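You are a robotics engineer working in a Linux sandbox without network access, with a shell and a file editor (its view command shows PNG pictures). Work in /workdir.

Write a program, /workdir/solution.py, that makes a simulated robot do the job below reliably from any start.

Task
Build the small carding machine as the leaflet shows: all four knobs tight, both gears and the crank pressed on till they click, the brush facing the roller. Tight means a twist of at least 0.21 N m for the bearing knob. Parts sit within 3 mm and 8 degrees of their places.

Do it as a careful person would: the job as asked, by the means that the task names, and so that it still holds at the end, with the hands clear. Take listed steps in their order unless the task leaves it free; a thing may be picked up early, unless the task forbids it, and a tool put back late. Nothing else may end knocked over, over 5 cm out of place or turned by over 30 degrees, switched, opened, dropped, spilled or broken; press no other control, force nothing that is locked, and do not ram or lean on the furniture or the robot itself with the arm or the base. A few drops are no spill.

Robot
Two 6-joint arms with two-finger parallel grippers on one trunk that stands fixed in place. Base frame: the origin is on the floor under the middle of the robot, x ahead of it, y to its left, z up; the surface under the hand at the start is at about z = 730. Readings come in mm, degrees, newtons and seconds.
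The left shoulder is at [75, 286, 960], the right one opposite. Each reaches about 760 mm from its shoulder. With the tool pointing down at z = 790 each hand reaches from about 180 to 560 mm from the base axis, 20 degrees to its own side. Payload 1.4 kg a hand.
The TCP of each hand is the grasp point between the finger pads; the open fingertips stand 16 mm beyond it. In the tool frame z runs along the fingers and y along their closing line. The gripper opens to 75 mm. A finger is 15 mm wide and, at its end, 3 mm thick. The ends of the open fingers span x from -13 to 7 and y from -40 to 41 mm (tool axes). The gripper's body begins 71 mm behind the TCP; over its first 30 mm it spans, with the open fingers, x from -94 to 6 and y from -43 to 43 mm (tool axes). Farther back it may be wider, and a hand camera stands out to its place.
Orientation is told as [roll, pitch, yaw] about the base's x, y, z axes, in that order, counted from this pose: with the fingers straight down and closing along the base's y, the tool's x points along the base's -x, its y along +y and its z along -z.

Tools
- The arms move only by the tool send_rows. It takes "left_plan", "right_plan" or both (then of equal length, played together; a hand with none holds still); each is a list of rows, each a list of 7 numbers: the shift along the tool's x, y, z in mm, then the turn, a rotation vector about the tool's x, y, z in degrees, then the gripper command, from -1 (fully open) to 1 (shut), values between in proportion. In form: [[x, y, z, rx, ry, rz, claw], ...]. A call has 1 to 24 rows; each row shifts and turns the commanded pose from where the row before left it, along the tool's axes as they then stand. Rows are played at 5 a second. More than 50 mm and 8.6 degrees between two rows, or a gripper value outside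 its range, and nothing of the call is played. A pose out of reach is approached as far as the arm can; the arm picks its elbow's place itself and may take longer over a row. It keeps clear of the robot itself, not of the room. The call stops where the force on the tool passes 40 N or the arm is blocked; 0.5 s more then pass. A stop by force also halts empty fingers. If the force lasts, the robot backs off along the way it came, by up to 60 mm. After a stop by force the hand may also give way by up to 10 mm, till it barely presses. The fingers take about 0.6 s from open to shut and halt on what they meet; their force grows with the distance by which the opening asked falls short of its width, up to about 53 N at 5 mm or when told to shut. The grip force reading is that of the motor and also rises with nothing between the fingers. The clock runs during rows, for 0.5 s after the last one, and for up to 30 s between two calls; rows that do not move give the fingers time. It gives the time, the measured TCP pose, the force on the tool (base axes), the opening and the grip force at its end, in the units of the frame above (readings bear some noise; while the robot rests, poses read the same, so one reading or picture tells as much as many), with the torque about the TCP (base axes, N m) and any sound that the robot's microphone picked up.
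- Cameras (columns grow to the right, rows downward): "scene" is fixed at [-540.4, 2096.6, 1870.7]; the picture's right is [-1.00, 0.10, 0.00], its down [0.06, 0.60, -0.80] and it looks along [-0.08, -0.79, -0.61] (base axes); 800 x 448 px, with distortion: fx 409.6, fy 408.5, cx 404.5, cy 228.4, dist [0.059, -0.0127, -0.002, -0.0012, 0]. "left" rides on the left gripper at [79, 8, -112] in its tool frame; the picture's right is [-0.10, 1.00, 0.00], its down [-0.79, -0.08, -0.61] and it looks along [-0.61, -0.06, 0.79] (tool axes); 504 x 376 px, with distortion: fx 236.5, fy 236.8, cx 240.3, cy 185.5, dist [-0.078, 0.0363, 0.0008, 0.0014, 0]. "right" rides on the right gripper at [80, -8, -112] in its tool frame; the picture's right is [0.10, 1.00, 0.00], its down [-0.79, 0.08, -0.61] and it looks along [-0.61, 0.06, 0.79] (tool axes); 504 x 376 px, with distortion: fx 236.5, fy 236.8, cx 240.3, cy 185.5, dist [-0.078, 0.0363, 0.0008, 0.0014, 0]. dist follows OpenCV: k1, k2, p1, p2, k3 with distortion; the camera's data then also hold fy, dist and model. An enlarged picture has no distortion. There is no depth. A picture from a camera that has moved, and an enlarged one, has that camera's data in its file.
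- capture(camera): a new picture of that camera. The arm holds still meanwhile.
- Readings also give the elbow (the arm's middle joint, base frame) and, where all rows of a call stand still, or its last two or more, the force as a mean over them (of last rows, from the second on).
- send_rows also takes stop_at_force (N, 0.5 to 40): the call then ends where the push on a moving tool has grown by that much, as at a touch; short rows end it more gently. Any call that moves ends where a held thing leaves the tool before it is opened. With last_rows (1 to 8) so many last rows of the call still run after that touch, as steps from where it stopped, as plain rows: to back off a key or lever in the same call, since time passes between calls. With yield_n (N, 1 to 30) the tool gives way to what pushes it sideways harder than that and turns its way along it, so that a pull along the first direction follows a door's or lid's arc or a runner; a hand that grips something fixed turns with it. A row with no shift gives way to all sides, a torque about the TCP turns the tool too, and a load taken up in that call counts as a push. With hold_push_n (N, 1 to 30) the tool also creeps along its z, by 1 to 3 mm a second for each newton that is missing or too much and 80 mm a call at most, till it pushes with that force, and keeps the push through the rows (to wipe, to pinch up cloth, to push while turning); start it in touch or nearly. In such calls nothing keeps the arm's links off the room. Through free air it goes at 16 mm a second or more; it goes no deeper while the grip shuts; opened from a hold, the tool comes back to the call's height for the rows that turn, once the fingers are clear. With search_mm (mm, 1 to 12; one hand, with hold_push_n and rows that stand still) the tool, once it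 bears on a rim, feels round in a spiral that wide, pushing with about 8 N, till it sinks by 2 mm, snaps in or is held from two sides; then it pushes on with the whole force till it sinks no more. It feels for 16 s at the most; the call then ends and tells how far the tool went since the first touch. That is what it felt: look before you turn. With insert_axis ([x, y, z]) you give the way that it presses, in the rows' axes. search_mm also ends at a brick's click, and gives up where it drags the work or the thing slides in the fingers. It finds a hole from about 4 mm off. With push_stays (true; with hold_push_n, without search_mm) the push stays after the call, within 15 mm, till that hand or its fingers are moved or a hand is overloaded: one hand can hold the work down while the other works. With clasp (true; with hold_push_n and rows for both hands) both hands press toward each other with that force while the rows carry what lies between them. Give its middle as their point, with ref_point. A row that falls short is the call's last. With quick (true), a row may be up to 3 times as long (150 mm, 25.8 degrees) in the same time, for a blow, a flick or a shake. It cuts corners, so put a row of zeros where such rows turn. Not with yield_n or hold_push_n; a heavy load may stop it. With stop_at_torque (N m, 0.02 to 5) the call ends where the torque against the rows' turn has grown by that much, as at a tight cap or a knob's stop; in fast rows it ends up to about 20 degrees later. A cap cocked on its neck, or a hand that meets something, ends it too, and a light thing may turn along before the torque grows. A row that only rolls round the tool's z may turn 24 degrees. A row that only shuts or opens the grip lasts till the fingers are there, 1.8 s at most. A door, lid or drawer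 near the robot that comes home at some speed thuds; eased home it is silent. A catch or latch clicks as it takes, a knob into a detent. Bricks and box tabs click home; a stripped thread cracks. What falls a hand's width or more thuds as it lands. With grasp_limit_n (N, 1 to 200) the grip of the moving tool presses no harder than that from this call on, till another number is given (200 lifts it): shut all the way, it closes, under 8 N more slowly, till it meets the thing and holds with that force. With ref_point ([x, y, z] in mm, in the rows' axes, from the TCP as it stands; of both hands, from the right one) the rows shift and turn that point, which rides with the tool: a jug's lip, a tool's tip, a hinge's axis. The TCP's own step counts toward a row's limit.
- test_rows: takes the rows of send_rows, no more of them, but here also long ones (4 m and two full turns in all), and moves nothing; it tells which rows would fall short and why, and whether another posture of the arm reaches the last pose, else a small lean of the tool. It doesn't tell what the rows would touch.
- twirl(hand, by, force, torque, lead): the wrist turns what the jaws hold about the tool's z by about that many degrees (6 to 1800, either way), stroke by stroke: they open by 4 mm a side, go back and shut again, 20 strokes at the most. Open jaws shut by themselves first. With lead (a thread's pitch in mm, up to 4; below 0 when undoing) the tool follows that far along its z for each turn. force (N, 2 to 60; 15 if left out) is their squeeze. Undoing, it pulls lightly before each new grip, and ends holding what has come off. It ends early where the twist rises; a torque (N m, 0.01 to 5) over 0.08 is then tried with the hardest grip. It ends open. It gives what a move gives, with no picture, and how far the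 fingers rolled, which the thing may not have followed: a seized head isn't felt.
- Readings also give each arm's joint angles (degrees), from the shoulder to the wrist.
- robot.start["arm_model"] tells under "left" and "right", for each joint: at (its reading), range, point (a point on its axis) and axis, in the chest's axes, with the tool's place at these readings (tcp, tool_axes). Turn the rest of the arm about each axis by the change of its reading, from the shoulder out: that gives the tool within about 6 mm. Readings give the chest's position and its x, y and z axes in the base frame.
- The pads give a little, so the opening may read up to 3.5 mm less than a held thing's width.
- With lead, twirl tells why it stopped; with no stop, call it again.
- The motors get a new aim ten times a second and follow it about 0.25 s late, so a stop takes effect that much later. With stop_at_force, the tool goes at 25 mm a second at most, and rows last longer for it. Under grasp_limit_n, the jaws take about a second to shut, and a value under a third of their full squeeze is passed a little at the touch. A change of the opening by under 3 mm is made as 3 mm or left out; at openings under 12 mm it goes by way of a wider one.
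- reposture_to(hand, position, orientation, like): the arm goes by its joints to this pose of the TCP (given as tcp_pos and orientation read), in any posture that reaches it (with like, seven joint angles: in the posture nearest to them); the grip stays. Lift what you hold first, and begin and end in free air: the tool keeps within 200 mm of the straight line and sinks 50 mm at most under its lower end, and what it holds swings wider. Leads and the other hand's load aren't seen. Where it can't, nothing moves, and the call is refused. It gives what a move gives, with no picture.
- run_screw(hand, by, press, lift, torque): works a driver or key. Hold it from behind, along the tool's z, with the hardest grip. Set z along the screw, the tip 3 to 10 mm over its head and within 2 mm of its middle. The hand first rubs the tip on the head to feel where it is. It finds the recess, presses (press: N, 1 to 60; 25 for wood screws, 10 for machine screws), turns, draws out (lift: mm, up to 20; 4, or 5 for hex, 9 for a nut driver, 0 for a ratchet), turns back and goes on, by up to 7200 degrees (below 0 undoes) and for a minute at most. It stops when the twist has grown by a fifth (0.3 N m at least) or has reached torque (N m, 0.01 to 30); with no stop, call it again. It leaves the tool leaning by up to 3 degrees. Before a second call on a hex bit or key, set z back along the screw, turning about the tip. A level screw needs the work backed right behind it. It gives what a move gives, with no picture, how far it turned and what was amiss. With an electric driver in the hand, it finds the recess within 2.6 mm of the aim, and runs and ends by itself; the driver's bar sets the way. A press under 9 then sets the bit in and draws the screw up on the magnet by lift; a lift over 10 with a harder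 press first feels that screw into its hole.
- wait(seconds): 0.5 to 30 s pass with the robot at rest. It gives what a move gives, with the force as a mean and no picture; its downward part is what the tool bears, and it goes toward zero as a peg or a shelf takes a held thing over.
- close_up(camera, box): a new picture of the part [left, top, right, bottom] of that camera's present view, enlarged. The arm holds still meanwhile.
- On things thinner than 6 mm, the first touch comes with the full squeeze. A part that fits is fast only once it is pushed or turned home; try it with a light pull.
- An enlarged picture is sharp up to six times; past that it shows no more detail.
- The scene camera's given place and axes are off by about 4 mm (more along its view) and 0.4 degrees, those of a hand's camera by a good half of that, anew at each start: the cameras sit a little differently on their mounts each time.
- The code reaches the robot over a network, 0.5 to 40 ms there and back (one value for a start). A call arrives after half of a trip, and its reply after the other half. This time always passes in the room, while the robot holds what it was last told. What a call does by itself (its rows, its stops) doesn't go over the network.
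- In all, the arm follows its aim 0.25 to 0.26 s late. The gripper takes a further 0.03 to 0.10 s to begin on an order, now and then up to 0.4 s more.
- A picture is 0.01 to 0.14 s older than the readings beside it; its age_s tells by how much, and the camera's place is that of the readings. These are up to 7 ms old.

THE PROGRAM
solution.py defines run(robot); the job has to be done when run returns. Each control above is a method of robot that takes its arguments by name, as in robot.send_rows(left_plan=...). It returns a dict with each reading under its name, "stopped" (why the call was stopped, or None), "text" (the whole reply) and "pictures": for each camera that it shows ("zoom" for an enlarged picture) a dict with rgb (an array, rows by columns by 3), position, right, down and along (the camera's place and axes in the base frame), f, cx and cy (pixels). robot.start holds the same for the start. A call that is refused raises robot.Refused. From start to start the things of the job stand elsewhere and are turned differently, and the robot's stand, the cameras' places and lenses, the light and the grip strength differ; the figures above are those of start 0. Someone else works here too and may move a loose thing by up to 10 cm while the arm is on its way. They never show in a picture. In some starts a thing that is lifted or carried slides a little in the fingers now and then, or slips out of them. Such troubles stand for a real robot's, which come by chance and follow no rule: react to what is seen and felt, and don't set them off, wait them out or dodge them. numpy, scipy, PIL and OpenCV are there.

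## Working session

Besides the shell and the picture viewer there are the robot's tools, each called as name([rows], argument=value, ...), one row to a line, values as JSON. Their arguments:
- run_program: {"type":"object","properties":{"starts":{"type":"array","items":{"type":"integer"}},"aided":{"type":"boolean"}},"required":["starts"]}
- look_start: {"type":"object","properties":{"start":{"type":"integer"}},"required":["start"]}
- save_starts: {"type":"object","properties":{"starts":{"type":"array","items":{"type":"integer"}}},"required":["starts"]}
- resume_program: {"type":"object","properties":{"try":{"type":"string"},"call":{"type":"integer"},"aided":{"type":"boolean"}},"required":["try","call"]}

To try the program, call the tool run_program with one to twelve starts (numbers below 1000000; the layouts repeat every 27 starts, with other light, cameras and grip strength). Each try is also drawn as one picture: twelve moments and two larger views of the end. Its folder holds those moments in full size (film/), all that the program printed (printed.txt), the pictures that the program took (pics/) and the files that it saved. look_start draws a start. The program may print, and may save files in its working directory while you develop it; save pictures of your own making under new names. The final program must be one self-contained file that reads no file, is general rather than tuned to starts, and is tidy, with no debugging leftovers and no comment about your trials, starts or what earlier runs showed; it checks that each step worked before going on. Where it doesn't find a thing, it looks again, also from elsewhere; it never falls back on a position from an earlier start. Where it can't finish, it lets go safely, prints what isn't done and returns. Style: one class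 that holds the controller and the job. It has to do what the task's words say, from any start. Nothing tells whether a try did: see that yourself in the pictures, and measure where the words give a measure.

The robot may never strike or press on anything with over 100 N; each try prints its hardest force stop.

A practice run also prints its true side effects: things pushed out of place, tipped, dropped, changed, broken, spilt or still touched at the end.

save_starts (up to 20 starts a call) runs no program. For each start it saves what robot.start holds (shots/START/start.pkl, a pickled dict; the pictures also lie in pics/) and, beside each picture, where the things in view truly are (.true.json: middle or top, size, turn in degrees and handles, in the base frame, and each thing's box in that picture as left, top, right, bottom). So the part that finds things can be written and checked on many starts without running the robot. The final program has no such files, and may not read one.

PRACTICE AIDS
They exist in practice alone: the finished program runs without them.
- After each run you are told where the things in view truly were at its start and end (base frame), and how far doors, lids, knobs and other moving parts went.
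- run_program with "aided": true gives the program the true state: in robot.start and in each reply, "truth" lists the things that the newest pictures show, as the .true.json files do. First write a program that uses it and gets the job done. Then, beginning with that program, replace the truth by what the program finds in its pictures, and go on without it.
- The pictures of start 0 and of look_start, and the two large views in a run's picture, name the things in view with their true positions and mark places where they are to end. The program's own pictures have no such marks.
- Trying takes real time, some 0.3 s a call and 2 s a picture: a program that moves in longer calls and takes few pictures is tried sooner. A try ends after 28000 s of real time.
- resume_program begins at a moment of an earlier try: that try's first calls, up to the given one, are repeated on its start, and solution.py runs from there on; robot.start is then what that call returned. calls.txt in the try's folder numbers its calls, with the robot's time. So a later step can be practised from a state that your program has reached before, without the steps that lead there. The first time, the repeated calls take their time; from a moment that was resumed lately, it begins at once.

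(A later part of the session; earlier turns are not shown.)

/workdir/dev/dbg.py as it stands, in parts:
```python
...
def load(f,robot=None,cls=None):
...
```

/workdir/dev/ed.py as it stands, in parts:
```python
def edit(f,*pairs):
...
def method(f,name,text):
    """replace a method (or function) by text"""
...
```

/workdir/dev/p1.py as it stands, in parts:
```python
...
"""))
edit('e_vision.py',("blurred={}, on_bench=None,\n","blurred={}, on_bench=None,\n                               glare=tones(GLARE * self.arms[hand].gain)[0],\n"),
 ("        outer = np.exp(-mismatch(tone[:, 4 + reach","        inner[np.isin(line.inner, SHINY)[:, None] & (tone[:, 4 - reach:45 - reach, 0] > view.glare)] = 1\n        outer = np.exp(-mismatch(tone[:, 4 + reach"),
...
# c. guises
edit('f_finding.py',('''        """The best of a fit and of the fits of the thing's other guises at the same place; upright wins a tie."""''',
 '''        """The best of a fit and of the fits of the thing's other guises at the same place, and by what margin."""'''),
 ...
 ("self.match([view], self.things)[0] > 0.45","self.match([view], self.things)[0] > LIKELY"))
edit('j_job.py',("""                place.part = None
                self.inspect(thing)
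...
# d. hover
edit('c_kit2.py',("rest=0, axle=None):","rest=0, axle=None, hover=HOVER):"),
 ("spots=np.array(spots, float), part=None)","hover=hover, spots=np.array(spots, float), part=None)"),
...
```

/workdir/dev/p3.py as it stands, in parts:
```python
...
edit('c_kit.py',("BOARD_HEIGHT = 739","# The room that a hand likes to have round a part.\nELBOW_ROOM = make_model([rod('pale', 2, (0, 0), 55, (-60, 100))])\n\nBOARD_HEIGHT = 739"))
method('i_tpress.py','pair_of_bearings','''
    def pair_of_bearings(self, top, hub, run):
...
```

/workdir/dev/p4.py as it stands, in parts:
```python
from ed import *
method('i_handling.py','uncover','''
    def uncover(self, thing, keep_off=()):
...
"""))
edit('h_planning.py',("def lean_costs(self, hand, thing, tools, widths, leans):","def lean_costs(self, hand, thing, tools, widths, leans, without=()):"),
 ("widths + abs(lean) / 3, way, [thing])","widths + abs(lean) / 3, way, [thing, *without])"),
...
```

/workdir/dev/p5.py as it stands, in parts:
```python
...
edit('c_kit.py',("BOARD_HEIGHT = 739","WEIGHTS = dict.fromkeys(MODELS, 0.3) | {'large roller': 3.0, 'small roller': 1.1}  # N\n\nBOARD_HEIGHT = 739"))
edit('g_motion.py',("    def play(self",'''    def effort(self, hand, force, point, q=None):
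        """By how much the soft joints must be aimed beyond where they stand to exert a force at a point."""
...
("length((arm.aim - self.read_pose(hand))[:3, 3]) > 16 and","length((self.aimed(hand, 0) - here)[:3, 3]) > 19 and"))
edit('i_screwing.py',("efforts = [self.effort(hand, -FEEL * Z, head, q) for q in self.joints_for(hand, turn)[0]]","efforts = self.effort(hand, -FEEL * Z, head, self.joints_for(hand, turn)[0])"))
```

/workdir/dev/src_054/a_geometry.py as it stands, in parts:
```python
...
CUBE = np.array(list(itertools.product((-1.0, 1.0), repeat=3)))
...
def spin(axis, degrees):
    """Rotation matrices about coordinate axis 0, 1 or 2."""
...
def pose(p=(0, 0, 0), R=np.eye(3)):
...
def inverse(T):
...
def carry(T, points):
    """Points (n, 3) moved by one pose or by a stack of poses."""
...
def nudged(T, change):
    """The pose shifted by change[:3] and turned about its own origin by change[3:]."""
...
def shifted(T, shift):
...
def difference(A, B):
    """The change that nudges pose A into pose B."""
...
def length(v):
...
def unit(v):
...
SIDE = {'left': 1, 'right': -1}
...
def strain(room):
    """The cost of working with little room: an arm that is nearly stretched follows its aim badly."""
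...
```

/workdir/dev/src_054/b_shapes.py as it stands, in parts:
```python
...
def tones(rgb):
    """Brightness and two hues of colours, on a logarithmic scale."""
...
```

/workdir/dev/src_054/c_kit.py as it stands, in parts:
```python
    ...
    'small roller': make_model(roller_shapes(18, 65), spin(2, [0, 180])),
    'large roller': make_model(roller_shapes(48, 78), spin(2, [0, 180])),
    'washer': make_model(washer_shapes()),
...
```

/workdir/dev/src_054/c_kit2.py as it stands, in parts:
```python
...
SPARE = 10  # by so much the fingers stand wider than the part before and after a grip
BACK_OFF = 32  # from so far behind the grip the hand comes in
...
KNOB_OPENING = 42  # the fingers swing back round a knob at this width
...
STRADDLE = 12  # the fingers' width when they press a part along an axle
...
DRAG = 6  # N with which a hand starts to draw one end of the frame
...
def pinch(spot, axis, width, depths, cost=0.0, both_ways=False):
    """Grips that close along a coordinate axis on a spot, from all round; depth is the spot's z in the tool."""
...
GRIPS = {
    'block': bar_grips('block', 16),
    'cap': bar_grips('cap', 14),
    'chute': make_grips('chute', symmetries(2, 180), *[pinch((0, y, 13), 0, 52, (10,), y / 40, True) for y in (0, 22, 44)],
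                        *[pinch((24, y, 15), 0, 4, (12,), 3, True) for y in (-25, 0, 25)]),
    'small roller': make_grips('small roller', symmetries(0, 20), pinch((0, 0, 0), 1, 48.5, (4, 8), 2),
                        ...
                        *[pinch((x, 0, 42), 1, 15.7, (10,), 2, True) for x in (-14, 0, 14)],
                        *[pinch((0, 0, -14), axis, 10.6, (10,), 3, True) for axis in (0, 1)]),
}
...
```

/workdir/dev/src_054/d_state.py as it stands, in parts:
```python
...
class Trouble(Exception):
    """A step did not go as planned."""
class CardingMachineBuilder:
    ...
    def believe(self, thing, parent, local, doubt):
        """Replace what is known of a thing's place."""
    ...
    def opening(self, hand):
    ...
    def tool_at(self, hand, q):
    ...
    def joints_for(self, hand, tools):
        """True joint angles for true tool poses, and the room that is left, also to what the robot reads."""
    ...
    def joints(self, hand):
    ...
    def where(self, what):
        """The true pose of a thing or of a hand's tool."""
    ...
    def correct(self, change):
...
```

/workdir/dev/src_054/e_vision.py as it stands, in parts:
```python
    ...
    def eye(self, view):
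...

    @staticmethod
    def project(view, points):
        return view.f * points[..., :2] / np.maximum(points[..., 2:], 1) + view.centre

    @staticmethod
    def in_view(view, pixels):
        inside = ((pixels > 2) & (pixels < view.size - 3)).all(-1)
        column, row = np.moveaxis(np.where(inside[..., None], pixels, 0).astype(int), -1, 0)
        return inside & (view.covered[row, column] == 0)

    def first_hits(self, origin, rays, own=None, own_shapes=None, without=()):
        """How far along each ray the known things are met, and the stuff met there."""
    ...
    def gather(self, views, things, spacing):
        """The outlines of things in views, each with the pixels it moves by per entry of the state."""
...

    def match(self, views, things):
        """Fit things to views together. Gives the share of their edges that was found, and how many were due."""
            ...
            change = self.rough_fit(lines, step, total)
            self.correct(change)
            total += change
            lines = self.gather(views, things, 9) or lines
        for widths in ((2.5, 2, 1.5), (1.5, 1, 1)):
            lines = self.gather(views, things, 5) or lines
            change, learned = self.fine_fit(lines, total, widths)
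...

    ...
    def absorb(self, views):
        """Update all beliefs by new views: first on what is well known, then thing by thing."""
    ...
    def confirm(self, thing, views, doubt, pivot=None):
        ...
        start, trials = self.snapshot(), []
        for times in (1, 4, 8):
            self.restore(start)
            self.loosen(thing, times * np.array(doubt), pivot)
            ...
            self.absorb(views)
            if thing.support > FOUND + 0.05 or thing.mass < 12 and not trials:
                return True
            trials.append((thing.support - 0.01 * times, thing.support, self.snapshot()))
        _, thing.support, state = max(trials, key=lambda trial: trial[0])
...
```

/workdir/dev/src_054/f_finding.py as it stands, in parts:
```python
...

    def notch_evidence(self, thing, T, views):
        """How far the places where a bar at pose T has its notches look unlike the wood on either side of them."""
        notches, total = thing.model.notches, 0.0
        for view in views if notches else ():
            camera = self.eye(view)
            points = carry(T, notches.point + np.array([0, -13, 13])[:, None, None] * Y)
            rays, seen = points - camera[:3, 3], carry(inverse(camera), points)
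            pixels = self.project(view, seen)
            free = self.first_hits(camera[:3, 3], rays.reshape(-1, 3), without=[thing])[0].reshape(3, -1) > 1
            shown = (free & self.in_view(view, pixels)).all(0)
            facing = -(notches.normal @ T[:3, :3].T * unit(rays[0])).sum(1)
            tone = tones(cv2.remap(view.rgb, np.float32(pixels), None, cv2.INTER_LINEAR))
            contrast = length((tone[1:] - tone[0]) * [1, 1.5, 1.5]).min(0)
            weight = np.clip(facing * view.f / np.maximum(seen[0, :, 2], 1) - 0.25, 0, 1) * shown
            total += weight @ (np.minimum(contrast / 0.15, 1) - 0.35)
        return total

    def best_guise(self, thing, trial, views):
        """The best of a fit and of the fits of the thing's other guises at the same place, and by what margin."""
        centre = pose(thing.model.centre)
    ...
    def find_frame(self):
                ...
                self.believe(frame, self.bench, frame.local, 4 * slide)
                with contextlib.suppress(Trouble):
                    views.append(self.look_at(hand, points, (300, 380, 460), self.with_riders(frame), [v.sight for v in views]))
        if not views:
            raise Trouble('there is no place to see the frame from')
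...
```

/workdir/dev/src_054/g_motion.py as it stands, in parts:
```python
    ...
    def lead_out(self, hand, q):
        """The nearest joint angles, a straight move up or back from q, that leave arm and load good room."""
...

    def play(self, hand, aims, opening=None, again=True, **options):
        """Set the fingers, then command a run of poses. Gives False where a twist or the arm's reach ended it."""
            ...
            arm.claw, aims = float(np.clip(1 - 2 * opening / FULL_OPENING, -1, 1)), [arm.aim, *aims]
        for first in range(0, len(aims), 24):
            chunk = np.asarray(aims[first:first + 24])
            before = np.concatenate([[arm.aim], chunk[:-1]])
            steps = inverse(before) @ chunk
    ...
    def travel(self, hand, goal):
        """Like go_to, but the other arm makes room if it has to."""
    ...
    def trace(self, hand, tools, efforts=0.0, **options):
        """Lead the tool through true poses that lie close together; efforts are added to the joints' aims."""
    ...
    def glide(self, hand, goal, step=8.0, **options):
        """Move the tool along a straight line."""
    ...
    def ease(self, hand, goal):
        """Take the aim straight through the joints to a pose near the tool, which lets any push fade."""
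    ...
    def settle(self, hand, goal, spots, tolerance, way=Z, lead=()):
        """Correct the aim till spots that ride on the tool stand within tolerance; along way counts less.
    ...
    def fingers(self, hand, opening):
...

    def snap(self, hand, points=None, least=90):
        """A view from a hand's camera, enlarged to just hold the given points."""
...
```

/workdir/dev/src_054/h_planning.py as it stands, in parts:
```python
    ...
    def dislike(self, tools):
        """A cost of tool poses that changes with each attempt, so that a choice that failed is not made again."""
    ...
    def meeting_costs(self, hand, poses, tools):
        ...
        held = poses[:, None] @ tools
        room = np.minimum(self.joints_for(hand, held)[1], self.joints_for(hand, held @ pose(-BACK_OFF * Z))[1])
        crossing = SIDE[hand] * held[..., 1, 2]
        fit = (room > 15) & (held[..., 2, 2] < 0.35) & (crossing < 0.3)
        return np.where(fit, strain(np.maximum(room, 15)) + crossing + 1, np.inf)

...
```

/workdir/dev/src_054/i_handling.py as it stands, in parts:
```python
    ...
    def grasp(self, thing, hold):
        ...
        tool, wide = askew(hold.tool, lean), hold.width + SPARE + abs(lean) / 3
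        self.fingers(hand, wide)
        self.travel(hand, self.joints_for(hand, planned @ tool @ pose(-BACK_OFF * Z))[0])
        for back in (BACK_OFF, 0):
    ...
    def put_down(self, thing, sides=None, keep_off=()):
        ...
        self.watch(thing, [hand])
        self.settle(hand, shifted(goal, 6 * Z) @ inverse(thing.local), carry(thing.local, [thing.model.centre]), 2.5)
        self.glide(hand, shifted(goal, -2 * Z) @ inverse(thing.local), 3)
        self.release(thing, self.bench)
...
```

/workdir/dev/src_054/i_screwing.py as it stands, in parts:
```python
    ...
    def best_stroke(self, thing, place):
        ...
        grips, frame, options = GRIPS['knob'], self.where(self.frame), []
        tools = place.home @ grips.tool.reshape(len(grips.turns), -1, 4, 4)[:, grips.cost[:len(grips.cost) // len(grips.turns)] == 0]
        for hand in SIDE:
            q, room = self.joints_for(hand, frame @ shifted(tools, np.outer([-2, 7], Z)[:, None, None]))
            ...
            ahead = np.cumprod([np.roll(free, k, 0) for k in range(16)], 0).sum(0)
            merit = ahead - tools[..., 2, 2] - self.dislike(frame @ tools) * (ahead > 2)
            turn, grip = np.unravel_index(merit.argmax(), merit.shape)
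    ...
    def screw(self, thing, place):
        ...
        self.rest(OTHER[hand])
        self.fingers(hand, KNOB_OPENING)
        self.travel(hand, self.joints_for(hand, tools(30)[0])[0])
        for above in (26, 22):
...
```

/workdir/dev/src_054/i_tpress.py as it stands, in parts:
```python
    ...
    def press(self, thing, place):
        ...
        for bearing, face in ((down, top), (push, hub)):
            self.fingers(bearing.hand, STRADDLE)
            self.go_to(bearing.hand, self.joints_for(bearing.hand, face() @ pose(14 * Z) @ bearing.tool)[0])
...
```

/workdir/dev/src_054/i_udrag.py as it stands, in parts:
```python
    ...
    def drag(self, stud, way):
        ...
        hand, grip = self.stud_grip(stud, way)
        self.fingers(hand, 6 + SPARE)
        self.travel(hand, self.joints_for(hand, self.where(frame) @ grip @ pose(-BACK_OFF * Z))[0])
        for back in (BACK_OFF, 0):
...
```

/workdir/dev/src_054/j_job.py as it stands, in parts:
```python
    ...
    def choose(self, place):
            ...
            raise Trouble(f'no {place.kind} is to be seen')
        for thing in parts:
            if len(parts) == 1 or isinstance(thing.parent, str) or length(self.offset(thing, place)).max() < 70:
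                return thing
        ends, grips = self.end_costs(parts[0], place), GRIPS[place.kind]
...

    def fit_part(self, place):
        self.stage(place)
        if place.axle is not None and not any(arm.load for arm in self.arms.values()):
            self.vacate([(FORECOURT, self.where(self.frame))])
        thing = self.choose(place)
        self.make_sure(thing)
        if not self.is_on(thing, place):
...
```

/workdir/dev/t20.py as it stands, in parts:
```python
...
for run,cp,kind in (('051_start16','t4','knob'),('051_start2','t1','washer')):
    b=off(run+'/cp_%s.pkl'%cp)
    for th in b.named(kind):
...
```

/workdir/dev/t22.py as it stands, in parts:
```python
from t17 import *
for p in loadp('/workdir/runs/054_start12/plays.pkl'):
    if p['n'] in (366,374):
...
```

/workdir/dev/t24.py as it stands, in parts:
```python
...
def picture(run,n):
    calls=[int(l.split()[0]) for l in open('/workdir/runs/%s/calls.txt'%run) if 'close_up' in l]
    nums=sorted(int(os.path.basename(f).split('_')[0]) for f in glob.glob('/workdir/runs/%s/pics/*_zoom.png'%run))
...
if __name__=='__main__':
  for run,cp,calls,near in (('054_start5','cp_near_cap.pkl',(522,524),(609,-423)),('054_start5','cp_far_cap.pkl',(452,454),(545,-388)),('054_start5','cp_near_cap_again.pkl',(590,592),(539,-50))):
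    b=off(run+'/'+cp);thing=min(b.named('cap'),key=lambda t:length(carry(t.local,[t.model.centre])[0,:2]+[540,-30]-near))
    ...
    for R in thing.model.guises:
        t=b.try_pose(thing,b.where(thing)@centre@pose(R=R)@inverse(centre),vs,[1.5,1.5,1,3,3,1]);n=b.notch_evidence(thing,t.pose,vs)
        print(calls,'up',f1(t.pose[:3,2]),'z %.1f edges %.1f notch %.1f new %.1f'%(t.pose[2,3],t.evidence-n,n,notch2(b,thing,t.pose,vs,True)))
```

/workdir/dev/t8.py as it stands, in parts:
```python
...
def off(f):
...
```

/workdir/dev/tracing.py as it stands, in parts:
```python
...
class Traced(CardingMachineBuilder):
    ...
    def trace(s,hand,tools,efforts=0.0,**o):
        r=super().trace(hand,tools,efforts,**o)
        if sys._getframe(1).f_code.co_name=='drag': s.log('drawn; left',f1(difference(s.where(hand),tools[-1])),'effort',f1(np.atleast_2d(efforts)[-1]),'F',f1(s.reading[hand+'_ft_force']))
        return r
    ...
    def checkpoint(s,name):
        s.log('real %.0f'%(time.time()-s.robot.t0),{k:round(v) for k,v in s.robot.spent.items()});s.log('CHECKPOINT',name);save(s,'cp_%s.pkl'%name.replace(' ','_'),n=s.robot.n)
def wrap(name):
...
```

```bash
cd /workdir/dev; export PYTHONPATH=/workdir/dev:$PYTHONPATH; python3 - <<'EOT'
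from ed import *
# notch evidence
method('f_finding.py','notch_evidence','''
    def notch_evidence(self, thing, T, views):
        """How far the places where a bar at pose T has its notches stand out more than the plain wood beside them."""
        notches, total = thing.model.notches, 0.0
        for view in views if notches else ():
            camera = self.eye(view)
            points = carry(T, notches.point + np.array([0, -12, 12, -24, 24])[:, None, None] * Y)
            rays, seen = points[:3] - camera[:3, 3], carry(inverse(camera), points)
            pixels = self.project(view, seen)
            free = self.first_hits(camera[:3, 3], rays.reshape(-1, 3), without=[thing])[0].reshape(3, -1) > 1
            shown = (free & self.in_view(view, pixels[:3])).all(0)
            facing = -(notches.normal @ T[:3, :3].T * unit(rays[0])).sum(1)
            smooth = cv2.GaussianBlur(view.rgb, (0, 0), 1)
            tone = tones(cv2.remap(smooth, np.float32(pixels), None, cv2.INTER_LINEAR)) * [1, 1.5, 1.5]
            contrast = length(tone[1:3] - tone[0]).min(0) - length(tone[3:] - tone[1:3]).min(0)
            weight = np.clip(facing * view.f / np.maximum(seen[0, :, 2], 1) - 0.25, 0, 1) * shown
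            total += weight @ (np.clip(contrast / 0.12, 0, 1) - 0.25)
        return total
''')
# rows
edit('g_motion.py',
("""        for first in range(0, len(aims), 24):
            chunk = np.asarray(aims[first:first + 24])
""","""        aims = self.in_rows([arm.aim, *aims], 3 if options.get('quick') else 1)
        for first in range(0, len(aims), 24):
            chunk = aims[first:first + 24]
"""),
("""    def play(self, hand,""","""    @staticmethod
    def in_rows(poses, pace):
        \"\"\"The poses after the first, with more put in where a step is too long for one row.\"\"\"
        rows = []
        for start, change in zip(poses, difference(np.array(poses[:-1]), np.array(poses[1:]))):
            count = int(max(length(change[:3]) / 48, length(change[3:]) / 8.3) / pace) + 1
            rows.append(nudged(start, np.outer(np.arange(1, count + 1) / count, change)))
        return np.concatenate(rows)

    def play(self, hand,"""),
("""    def snap(self, hand,""","""    def ready(self, hand, opening):
        \"\"\"Set the empty fingers for their next task, once they are clear of what they last stood round.\"\"\"
        start = self.joints(hand)
        clear = self.lead_out(hand, start)
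        if np.abs(clear - start).max() > 0.3:
            self.glide(hand, self.tool_at(hand, clear), 14)
        before = self.opening(hand)
        self.fingers(hand, opening)
        if self.opening(hand) > opening + 5:
            self.fingers(hand, before)
            raise Trouble(f'something is between the fingers of the {hand} hand')

    def snap(self, hand,"""))
edit('i_handling.py',
("""        self.fingers(hand, wide)
        self.travel(hand""","""        self.ready(hand, wide)
        self.travel(hand"""),
("""        self.settle(hand, shifted(goal, 6 * Z) @ inverse(thing.local), carry(thing.local, [thing.model.centre]), 2.5)
""","""        with contextlib.suppress(Trouble):
            self.settle(hand, shifted(goal, 14 * Z) @ inverse(thing.local), carry(thing.local, [thing.model.centre]), 2.5)
"""))
edit('i_screwing.py',
("""        self.fingers(hand, KNOB_OPENING)
        self.travel(""","""        self.ready(hand, KNOB_OPENING)
        self.travel("""),
("""        tools = place.home @ grips.tool.reshape(len(grips.turns), -1, 4, 4)[:, grips.cost[:len(grips.cost) // len(grips.turns)] == 0]
""","""        tools = place.home @ grips.tool[grips.cost == 0].reshape(len(grips.turns), -1, 4, 4)
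"""),
("merit = ahead - tools[..., 2, 2] - self.dislike(frame @ tools) * (ahead > 2)","merit = np.where(ahead > 2, ahead - tools[..., 2, 2] - self.dislike(frame @ tools), -np.inf)"))
edit('i_tpress.py',("self.fingers(bearing.hand, STRADDLE)","self.ready(bearing.hand, STRADDLE)"))
edit('i_udrag.py',
("""        self.fingers(hand, 6 + SPARE)
        self.travel(""","""        self.ready(hand, 6 + SPARE)
        self.travel("""))
method('i_udrag.py','drag','''
    def haul(self, hand, way):
        """Draw what the hand grips along way, with as much force as that turns out to need."""
        start = self.where(hand)
        goal, force = shifted(start, way), DRAG * unit(way)
        line = shifted(start, np.outer(np.linspace(0, 1, int(length(way) / 5) + 3), way))
        rise = np.minimum(np.arange(1, len(line) + 1) / 3, 1)
        for _ in range(4):
            effort = self.effort(hand, force, goal[:3, 3], self.joints_for(hand, goal)[0])
            moving = self.trace(hand, line, np.outer(rise, effort))
            left = (goal - self.where(hand))[:3, 3] * [1, 1, 0]
            if not moving or left @ unit(way) < 4:
                return
            force, line, rise = force + 0.25 * left * min(1, 12 / length(left)), np.array([goal] * 2), np.ones(2)

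    def drag(self, stud, way):
        """Take the frame by a stud and draw that end of it along way."""
        frame = self.frame
        hand, grip = self.stud_grip(stud, way)
        self.ready(hand, 6 + SPARE)
        self.travel(hand, self.joints_for(hand, self.where(frame) @ grip @ pose(-BACK_OFF * Z))[0])
        for back in (BACK_OFF, 0):
            self.absorb([self.snap(hand, (self.where(frame) @ grip)[:3, 3] + 70 * CUBE)])
            self.settle(hand, self.where(frame) @ grip @ pose(-back * Z), [12 * Z], 1.5 + back / 10)
        self.fingers(hand, 0)
        start = self.where(hand)
        if self.holds(hand, 6):
            with contextlib.suppress(Trouble):
                self.haul(hand, way)
            self.ease(hand, self.where(hand))
        pivot = carry(self.where(frame), [stud * [0, -0.7, 0]])[0]
        before, after = (unit((T[:3, 3] - pivot) * [1, 1, 0]) for T in (start, self.where(hand)))
        turned = pose(pivot, spin(2, np.degrees(np.arcsin(np.cross(before, after)[2])))) @ pose(-pivot) @ self.where(frame)
        self.believe(frame, self.bench, inverse(self.where(self.bench)) @ turned, [5, 4, 0, 0, 0, 3])
        self.fingers(hand, 6 + SPARE)
        self.back_off(hand)
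''')
edit('j_job.py',
("""    def fit_part(self, place):
        self.stage(place)
""","""    def fit_part(self, place):
        for arm in self.arms.values():
            if arm.load and arm.load.kind != place.kind:
                self.put_down(arm.load)
        self.stage(place)
"""),
("""        for thing in parts:
            if len(parts) == 1 or isinstance(thing.parent, str) or length(self.offset(thing, place)).max() < 70:
""","""        for thing in sorted(parts, key=lambda t: not isinstance(t.parent, str)):
            if len(parts) == 1 or isinstance(thing.parent, str) or length(self.offset(thing, place)).max() < 70:
"""))
edit('c_kit2.py',("pinch((0, 0, -14), axis, 10.6, (10,), 3, True)","pinch((0, 0, -14), axis, 10.6, (10,), 9, True)"))
edit('h_planning.py',
("""        room = np.minimum(self.joints_for(hand, held)[1], self.joints_for(hand, held @ pose(-BACK_OFF * Z))[1])
        crossing = SIDE[hand] * held[..., 1, 2]
""","""        q, room = self.joints_for(hand, held @ pose(-BACK_OFF * Z))
        room = np.minimum(room, self.joints_for(hand, held)[1])
        crossing, folding = SIDE[hand] * held[..., 1, 2], np.maximum(q[..., 2] - 145, 0) / 3
"""),
("strain(np.maximum(room, 15)) + crossing + 1","strain(np.maximum(room, 15)) + crossing + folding + 1"))
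edit('e_vision.py',
("""        for times in (1, 4, 8):
""","""        for times, handicap in ((1, 0), (4, 0.08), (8, 0.1)):
"""),
("if thing.support > FOUND + 0.05 or thing.mass < 12 and not trials:","if thing.support - handicap > 0.52 or thing.mass < 12 and not trials:"),
("trials.append((thing.support - 0.01 * times,","trials.append((thing.support - handicap,"),
("""            self.correct(change)
            total += change
            lines = self.gather(views, things, 9) or lines
""","""            self.correct(change)
            self.unsink(things)
            total += change
            lines = self.gather(views, things, 9) or lines
"""),
("""            self.correct(change)
            total += change
        self.cov =""","""            self.correct(change)
            self.unsink(things)
            total += change
        self.cov ="""),
("""    def match(self, views, things):""","""    def unsink(self, things):
        \"\"\"Raise loose parts that a fit has sunk into the board or the bench.\"\"\"
        for thing in things:
            if thing.kind in LOOSE and thing.parent is self.bench:
                x, y, z = carry(thing.local, thing.model.cloud).T
                sunk = (np.where((np.abs(x) < 161) & (np.abs(y) < 436), 0, -9) - z).max()
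                thing.local = shifted(thing.local, max(sunk - 1.5, 0) * Z)

    def match(self, views, things):"""))
EOT
grep -n "def difference" -A8 src/a_geometry.py; grep -n "def nudged" -A8 src/a_geometry.py; grep -n "cloud" src/b_shapes.py; sed -i "s/sys._getframe(1).f_code.co_name=='drag'/sys._getframe(1).f_code.co_name=='haul'/" tracing.py; cd ..; ./full.sh; cd dev; python3 - <<'EOT'
from t24 import *
B=CardingMachineBuilder
a=pose([1,2,3]);c=pose([100,2,3],spin(1,20));print(B.in_rows([a,a,c,c],1)[:,:3,3], np.abs(B.in_rows([a,c],1)[-1]-c).max())
g=GRIPS['knob'];t=g.tool[g.cost==0].reshape(len(g.turns),-1,4,4);print(t.shape,set(g.width[g.cost==0]))
EOT
```

```text
68:def difference(A, B):
69-    """The change that nudges pose A into pose B."""
70-    turn = Rotation.from_matrix(B[..., :3, :3] @ np.swapaxes(A[..., :3, :3], -1, -2))
71-    return np.concatenate([B[..., :3, 3] - A[..., :3, 3], turn.as_rotvec(degrees=True)], -1)
72-
73-
74-def length(v):
75-    return np.sqrt((np.asarray(v) ** 2).sum(-1))
76-
58:def nudged(T, change):
59-    """The pose shifted by change[:3] and turned about its own origin by change[3:]."""
60-    change = np.asarray(change, float)
61-    return pose(T[..., :3, 3] + change[..., :3], turning(change[..., 3:]) @ T[..., :3, :3])
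62-
63-
64-def shifted(T, shift):
65-    return pose(T[..., :3, 3] + shift, T[..., :3, :3])
66-
143:    model.cloud = np.r_[model.hull[::len(model.hull) // 100 + 1], dense[np.unique(cells, axis=0, return_index=True)[1]]]
[[  1.   2.   3.]
 [ 34.   2.   3.]
 [ 67.   2.   3.]
 [100.   2.   3.]
 [100.   2.   3.]] 1.1102230246251565e-16
(24, 36, 4, 4) {np.float64(28.0)}
```

```bash
cd /workdir/dev; export PYTHONPATH=/workdir/dev:$PYTHONPATH; python3 - <<'EOT'
from t24 import *
import re
for run in ('054_start5','054_start12','054_start29','054_start33','054_start43','054_start46'):
  for cp,k in (('near block',1),('large roller',2)):
    b=off(run+'/cp_%s.pkl'%cp.replace(' ','_'));n=[int(l.split()[0]) for l in open('/workdir/runs/%s/log.txt'%run) if l.strip().endswith('CHECKPOINT '+cp)][0]
    calls=[int(l.split()[0]) for l in open('/workdir/runs/%s/calls.txt'%run) if 'close_up' in l and n-2<int(l.split()[0])<=n]
    vs=views_at(b,run,calls,False);t=b.seats[k].part;T=b.where(t)
    print(run,cp,calls,'%.1f'%b.notch_evidence(t,T,vs),'flipped %.1f'%b.notch_evidence(t,T@pose(R=spin(1,180)),vs))
EOT
```

```text
054_start5 near block [288, 289] 23.4 flipped -1.8
054_start5 large roller [333, 334] 21.4 flipped -1.5
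054_start12 near block [108, 109] 14.5 flipped -2.3
054_start12 large roller [151, 152] 22.3 flipped -2.2
054_start29 near block [212, 213] 14.6 flipped -2.3
054_start29 large roller [317, 318] 19.0 flipped -2.1
054_start33 near block [108, 109] 12.7 flipped -2.6
054_start33 large roller [168, 169] 22.7 flipped -2.1
054_start43 near block [100, 101] 15.6 flipped -2.9
054_start43 large roller [146, 147] 31.7 flipped -1.0
054_start46 near block [194, 195] 13.6 flipped -1.5
054_start46 large roller [234, 235] 22.9 flipped -2.0
```

run_program(starts=[5,29,43,33,46,49])

```text
start 5: the program ran to its end; ended at 2664 s after 1808 calls; force stops 0; side effects: none; picture: runs/055_start5/film.png
truly, at the start (base frame, mm): feed chute middle [435.0, 175.0, 749.0], turned -90.0 degrees; bearing block middle [345.0, 410.0, 747.0], turned 93.0 degrees; bearing cap middle [495.0, -288.0, 746.0], turned 0.0 degrees; brass washer middle [360.0, -20.0, 749.0], turned -90.0 degrees; brass washer middle [360.0, -70.0, 749.0], turned -90.0 degrees; bearing block middle [462.0, 509.0, 747.0], turned -125.0 degrees; bearing cap middle [559.0, -323.0, 746.0], turned 179.0 degrees; brass washer middle [360.0, -120.0, 749.0], turned -90.0 degrees; brass washer middle [360.0, -170.0, 749.0], turned -90.0 degrees; large carding roller middle [567.0, 327.0, 798.0], turned -90.0 degrees; small carding roller middle [574.0, -193.0, 768.0], turned -90.0 degrees; packer brush middle [491.0, 40.0, 758.0], turned 6.0 degrees; batt pick middle [435.0, 75.0, 793.0], turned -90.0 degrees; bearing knob middle [362.0, 203.0, 755.0], turned -139.0 degrees; bearing knob middle [496.0, -98.0, 755.0], turned 155.0 degrees; bearing knob middle [354.0, 90.0, 755.0], turned 149.0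 degrees
truly, at the end (base frame, mm): feed chute middle [550.0, 188.0, 797.0], turned -88.0 degrees; bearing block middle [515.0, 65.0, 813.0], turned -88.0 degrees; bearing cap middle [595.0, 67.0, 828.0], turned 92.0 degrees; brass washer middle [520.0, -43.0, 837.0], turned 170.0 degrees; brass washer middle [591.0, 176.0, 837.0], turned 169.0 degrees; bearing block middle [595.0, 67.0, 813.0], turned 92.0 degrees; bearing cap middle [515.0, 65.0, 828.0], turned -88.0 degrees; brass washer middle [599.0, -40.0, 837.0], turned -8.0 degrees; brass washer middle [511.0, 173.0, 837.0], turned -99.0 degrees; large carding roller middle [544.0, 25.0, 821.0], turned -88.0 degrees; small carding roller middle [547.0, 107.0, 821.0], turned 92.0 degrees; packer brush middle [560.0, -52.0, 813.0], turned -87.0 degrees; batt pick middle [590.0, 240.0, 815.0], turned -62.0 degrees; bearing knob middle [600.0, -40.0, 855.0], turned -179.0 degrees; bearing knob middle [520.0, -43.0, 855.0], turned 136.0 degrees; bearing knob middle [591.0, 176.0, 855.0], turned -174.0 degrees
near right washer: the washer is not where it was
near right washer: the left hand is held back
near right washer: the right hand is held back
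near right washer: there is no free spot for the washer
near right washer: the right hand is held back
The carding machine is built.

start 29: the program ran to its end; ended at 1605 s after 1100 calls; force stops 0; side effects: sampler washer1 on the floor; picture: runs/055_start29/film.png
truly, at the start (base frame, mm): feed chute middle [499.0, 89.0, 749.0], turned 73.0 degrees; bearing block middle [545.0, 328.0, 747.0], turned 0.0 degrees; bearing cap middle [633.0, -417.0, 746.0], turned 1.0 degrees; brass washer middle [410.0, -120.0, 749.0], turned -90.0 degrees; brass washer middle [410.0, -170.0, 749.0], turned -90.0 degrees; bearing block middle [458.0, 424.0, 739.0], turned -3.0 degrees; bearing cap middle [476.0, -496.0, 739.0], turned -4.0 degrees; brass washer middle [410.0, -220.0, 749.0], turned -90.0 degrees; brass washer middle [410.0, -270.0, 749.0], turned -90.0 degrees; large carding roller middle [617.0, 227.0, 798.0], turned -90.0 degrees; small carding roller middle [624.0, -293.0, 768.0], turned -90.0 degrees; packer brush middle [441.0, -130.0, 768.0], turned -137.0 degrees; batt pick middle [485.0, -25.0, 793.0], turned -90.0 degrees; bearing knob middle [419.0, 225.0, 755.0], turned 32.0 degrees; bearing knob middle [367.0, 150.0, 746.0], turned -74.0 degrees; bearing knob middle [386.0, 38.0, 755.0], turned 87.0 degrees
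truly, at the end (base frame, mm): feed chute middle [599.0, 88.0, 797.0], turned 93.0 degrees; bearing block middle [646.0, -31.0, 813.0], turned -87.0 degrees; bearing cap middle [566.0, -36.0, 828.0], turned 93.0 degrees; brass washer middle [560.0, 72.0, 837.0], turned -128.0 degrees; bearing block middle [566.0, -36.0, 813.0], turned -87.0 degrees; bearing cap middle [646.0, -31.0, 828.0], turned 93.0 degrees; brass washer middle [640.0, 76.0, 837.0], turned -143.0 degrees; large carding roller middle [595.0, -74.0, 821.0], turned -87.0 degrees; small carding roller middle [598.0, 7.0, 821.0], turned 93.0 degrees; packer brush middle [411.0, -315.0, 758.0], turned -84.0 degrees; batt pick middle [485.0, -25.0, 793.0], turned -90.0 degrees; bearing knob middle [419.0, 225.0, 755.0], turned 32.0 degrees; bearing knob middle [367.0, 150.0, 746.0], turned -74.0 degrees; bearing knob middle [386.0, 38.0, 755.0], turned 87.0 degrees; bearing knob middle [382.0, -44.0, 755.0], turned -19.0 degrees; large yellow gear middle [475.0, 224.0, 798.0], turned -90.0 degrees
near left washer: stopped in row 6 (left hand): the held thing left the tool
near left washer: the washer is not to be seen
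near right washer: the washer is out of reach
near right washer: the washer is out of reach
near right washer: the washer is out of reach
near right washer: the washer is out of reach
near right washer: the washer is out of reach
near right washer: the washer is out of reach
Stopped: the near right washer could not be fitted.
Not done: near right washer, far left knob, far right knob, near left knob, near right knob, large gear, small gear, crank, pick, brush

start 43: the program ran to its end; ended at 1986 s after 1334 calls; force stops 0; side effects: none; picture: runs/055_start43/film.png
truly, at the start (base frame, mm): feed chute middle [335.0, 75.0, 749.0], turned -90.0 degrees; bearing block middle [395.0, 328.0, 747.0], turned 0.0 degrees; bearing cap middle [395.0, -388.0, 746.0], turned 0.0 degrees; brass washer middle [260.0, -120.0, 749.0], turned -90.0 degrees; brass washer middle [260.0, -170.0, 749.0], turned -90.0 degrees; bearing block middle [371.0, 424.0, 744.0], turned -171.0 degrees; bearing cap middle [395.0, -436.0, 746.0], turned 0.0 degrees; brass washer middle [260.0, -220.0, 749.0], turned -90.0 degrees; brass washer middle [260.0, -270.0, 749.0], turned -90.0 degrees; large carding roller middle [467.0, 227.0, 798.0], turned -90.0 degrees; small carding roller middle [474.0, -293.0, 768.0], turned -90.0 degrees; packer brush middle [386.0, -120.0, 758.0], turned 70.0 degrees; batt pick middle [335.0, -25.0, 793.0], turned -90.0 degrees; bearing knob middle [410.0, -70.0, 752.0], turned -17.0 degrees; bearing knob middle [247.0, 274.0, 755.0], turned -115.0 degrees; bearing knob middle [214.0, 180.0, 746.0], turned -106.0 degrees
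truly, at the end (base frame, mm): feed chute middle [486.0, 77.0, 797.0], turned -91.0 degrees; bearing block middle [526.0, -46.0, 813.0], turned -90.0 degrees; bearing cap middle [446.0, -45.0, 828.0], turned 90.0 degrees; brass washer middle [526.0, 64.0, 837.0], turned -91.0 degrees; brass washer middle [446.0, 63.0, 837.0], turned -86.0 degrees; bearing block middle [445.0, -45.0, 813.0], turned 90.0 degrees; bearing cap middle [526.0, -46.0, 828.0], turned 90.0 degrees; brass washer middle [526.0, -153.0, 837.0], turned -115.0 degrees; brass washer middle [446.0, -152.0, 837.0], turned 150.0 degrees; large carding roller middle [473.0, -86.0, 821.0], turned -90.0 degrees; small carding roller middle [480.0, -5.0, 821.0], turned -91.0 degrees; packer brush middle [486.0, -164.0, 813.0], turned -89.0 degrees; batt pick middle [528.0, 127.0, 815.0], turned -60.0 degrees; bearing knob middle [446.0, -153.0, 855.0], turned -28.0 degrees; bearing knob middle [526.0, 63.0, 855.0], turned -80.0 degrees; bearing knob middle [526.0, -153.0, 855.0], turned 137.0 degrees
near left knob: the knob is not where it was
The carding machine is built.

start 33: the program ran to its end; ended at 2147 s after 1434 calls; force stops 0; side effects: none; picture: runs/055_start33/film.png
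truly, at the start (base frame, mm): feed chute middle [385.0, 225.0, 749.0], turned -90.0 degrees; bearing block middle [445.0, 478.0, 747.0], turned 0.0 degrees; bearing cap middle [569.0, -237.0, 746.0], turned 175.0 degrees; brass washer middle [310.0, 30.0, 749.0], turned -90.0 degrees; brass washer middle [310.0, -20.0, 749.0], turned -90.0 degrees; bearing block middle [386.0, 553.0, 747.0], turned 7.0 degrees; bearing cap middle [379.0, -315.0, 746.0], turned -100.0 degrees; brass washer middle [310.0, -70.0, 749.0], turned -90.0 degrees; brass washer middle [310.0, -120.0, 749.0], turned -90.0 degrees; large carding roller middle [517.0, 377.0, 798.0], turned -90.0 degrees; small carding roller middle [524.0, -143.0, 768.0], turned -90.0 degrees; packer brush middle [434.0, 24.0, 763.0], turned 48.0 degrees; batt pick middle [385.0, 125.0, 793.0], turned -90.0 degrees; bearing knob middle [328.0, 167.0, 755.0], turned -178.0 degrees; bearing knob middle [289.0, 429.0, 755.0], turned 3.0 degrees; bearing knob middle [335.0, 356.0, 755.0], turned 46.0 degrees
truly, at the end (base frame, mm): feed chute middle [536.0, 227.0, 797.0], turned -90.0 degrees; bearing block middle [496.0, 105.0, 813.0], turned -90.0 degrees; bearing cap middle [496.0, 105.0, 828.0], turned -90.0 degrees; brass washer middle [577.0, -3.0, 837.0], turned -90.0 degrees; brass washer middle [576.0, 212.0, 837.0], turned 120.0 degrees; bearing block middle [577.0, 105.0, 813.0], turned -90.0 degrees; bearing cap middle [576.0, 105.0, 828.0], turned -90.0 degrees; brass washer middle [497.0, 213.0, 837.0], turned 131.0 degrees; brass washer middle [497.0, -2.0, 837.0], turned -89.0 degrees; large carding roller middle [524.0, 64.0, 821.0], turned -90.0 degrees; small carding roller middle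 [530.0, 145.0, 821.0], turned 90.0 degrees; packer brush middle [537.0, -14.0, 813.0], turned -91.0 degrees; batt pick middle [578.0, 277.0, 815.0], turned -90.0 degrees; bearing knob middle [496.0, 213.0, 855.0], turned -121.0 degrees; bearing knob middle [576.0, 213.0, 855.0], turned 10.0 degrees; bearing knob middle [497.0, -3.0, 855.0], turned 32.0 degrees
small gear: the small gear does not click
The carding machine is built.

start 46: the program ran to its end; ended at 2197 s after 1399 calls; force stops 0; side effects: none; picture: runs/055_start46/film.png
truly, at the start (base frame, mm): feed chute middle [435.0, 275.0, 749.0], turned -90.0 degrees; bearing block middle [495.0, 528.0, 747.0], turned 0.0 degrees; bearing cap middle [495.0, -188.0, 746.0], turned 0.0 degrees; brass washer middle [360.0, 80.0, 749.0], turned -90.0 degrees; brass washer middle [360.0, 30.0, 749.0], turned -90.0 degrees; bearing block middle [586.0, 571.0, 747.0], turned 2.0 degrees; bearing cap middle [577.0, -250.0, 746.0], turned 170.0 degrees; brass washer middle [360.0, -20.0, 749.0], turned -90.0 degrees; brass washer middle [360.0, -70.0, 749.0], turned -90.0 degrees; large carding roller middle [567.0, 427.0, 798.0], turned -90.0 degrees; small carding roller middle [574.0, -93.0, 768.0], turned -90.0 degrees; packer brush middle [436.0, 102.0, 756.0], turned 86.0 degrees; batt pick middle [435.0, 175.0, 793.0], turned -90.0 degrees; bearing knob middle [383.0, 458.0, 755.0], turned -79.0 degrees; bearing knob middle [475.0, 180.0, 755.0], turned -10.0 degrees; bearing knob middle [474.0, -26.0, 755.0], turned 45.0 degrees
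truly, at the end (base frame, mm): feed chute middle [555.0, 291.0, 797.0], turned -91.0 degrees; bearing block middle [513.0, 169.0, 813.0], turned -91.0 degrees; bearing cap middle [593.0, 169.0, 828.0], turned -91.0 degrees; brass washer middle [594.0, 277.0, 837.0], turned 28.0 degrees; brass washer middle [592.0, 60.0, 837.0], turned -53.0 degrees; bearing block middle [593.0, 169.0, 813.0], turned -91.0 degrees; bearing cap middle [513.0, 169.0, 828.0], turned -91.0 degrees; brass washer middle [515.0, 278.0, 837.0], turned 133.0 degrees; brass washer middle [512.0, 62.0, 837.0], turned -91.0 degrees; large carding roller middle [540.0, 129.0, 821.0], turned -91.0 degrees; small carding roller middle [548.0, 210.0, 821.0], turned 90.0 degrees; packer brush middle [369.0, 10.0, 756.0], turned 47.0 degrees; batt pick middle [435.0, 175.0, 793.0], turned -90.0 degrees; bearing knob middle [592.0, 61.0, 855.0], turned -119.0 degrees; bearing knob middle [594.0, 277.0, 855.0], turned 44.0 degrees; bearing knob middle [514.0, 278.0, 855.0], turned 41.0 degrees
small gear: stopped in row 6 (right hand): the arm was blocked (hand on something outside)
small gear: stopped in row 6 (right hand): the arm was blocked (hand on something outside)
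small gear: stopped in row 6 (right hand): the arm was blocked (hand on something outside)
small gear: stopped in row 6 (right hand): the arm was blocked (hand on something outside)
small gear: stopped in row 6 (right hand): the arm was blocked (hand on something outside)
small gear: stopped in row 6 (right hand): the arm was blocked (hand on something outside)
Stopped: the small gear could not be fitted.
Not done: small gear, crank, pick, brush

start 49: the program ran to its end; ended at 1989 s after 1363 calls; force stops 0; side effects: none; picture: runs/055_start49/film.png
truly, at the start (base frame, mm): feed chute middle [314.0, 145.0, 749.0], turned -2.0 degrees; bearing block middle [395.0, 378.0, 747.0], turned 0.0 degrees; bearing cap middle [395.0, -338.0, 746.0], turned 0.0 degrees; brass washer middle [260.0, -70.0, 749.0], turned -90.0 degrees; brass washer middle [260.0, -120.0, 749.0], turned -90.0 degrees; bearing block middle [374.0, 474.0, 744.0], turned 171.0 degrees; bearing cap middle [395.0, -386.0, 746.0], turned 0.0 degrees; brass washer middle [260.0, -170.0, 749.0], turned -90.0 degrees; brass washer middle [260.0, -220.0, 749.0], turned -90.0 degrees; large carding roller middle [467.0, 278.0, 798.0], turned -90.0 degrees; small carding roller middle [474.0, -242.0, 768.0], turned -90.0 degrees; packer brush middle [335.0, -93.0, 777.0], turned -90.0 degrees; batt pick middle [335.0, 25.0, 793.0], turned -90.0 degrees; bearing knob middle [264.0, 246.0, 755.0], turned -121.0 degrees; bearing knob middle [353.0, -23.0, 755.0], turned 92.0 degrees; bearing knob middle [210.0, -129.0, 746.0], turned 163.0 degrees
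truly, at the end (base frame, mm): feed chute middle [485.0, 128.0, 797.0], turned 90.0 degrees; bearing block middle [446.0, 4.0, 813.0], turned -90.0 degrees; bearing cap middle [526.0, 5.0, 828.0], turned 90.0 degrees; brass washer middle [526.0, 113.0, 837.0], turned -91.0 degrees; brass washer middle [446.0, 113.0, 837.0], turned -103.0 degrees; bearing block middle [526.0, 4.0, 813.0], turned 90.0 degrees; bearing cap middle [446.0, 4.0, 828.0], turned 90.0 degrees; brass washer middle [525.0, -103.0, 837.0], turned -124.0 degrees; brass washer middle [446.0, -102.0, 837.0], turned -111.0 degrees; large carding roller middle [473.0, -36.0, 821.0], turned -90.0 degrees; small carding roller middle [480.0, 45.0, 821.0], turned -90.0 degrees; packer brush middle [486.0, -113.0, 813.0], turned -90.0 degrees; batt pick middle [527.0, 177.0, 815.0], turned -60.0 degrees; bearing knob middle [526.0, 113.0, 855.0], turned -68.0 degrees; bearing knob middle [526.0, -103.0, 855.0], turned 3.0 degrees; bearing knob middle [446.0, -103.0, 855.0], turned -45.0 degrees
feed chute: the chute is not where it was
far left washer: the left arm was stopped on its way
The carding machine is built.
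```

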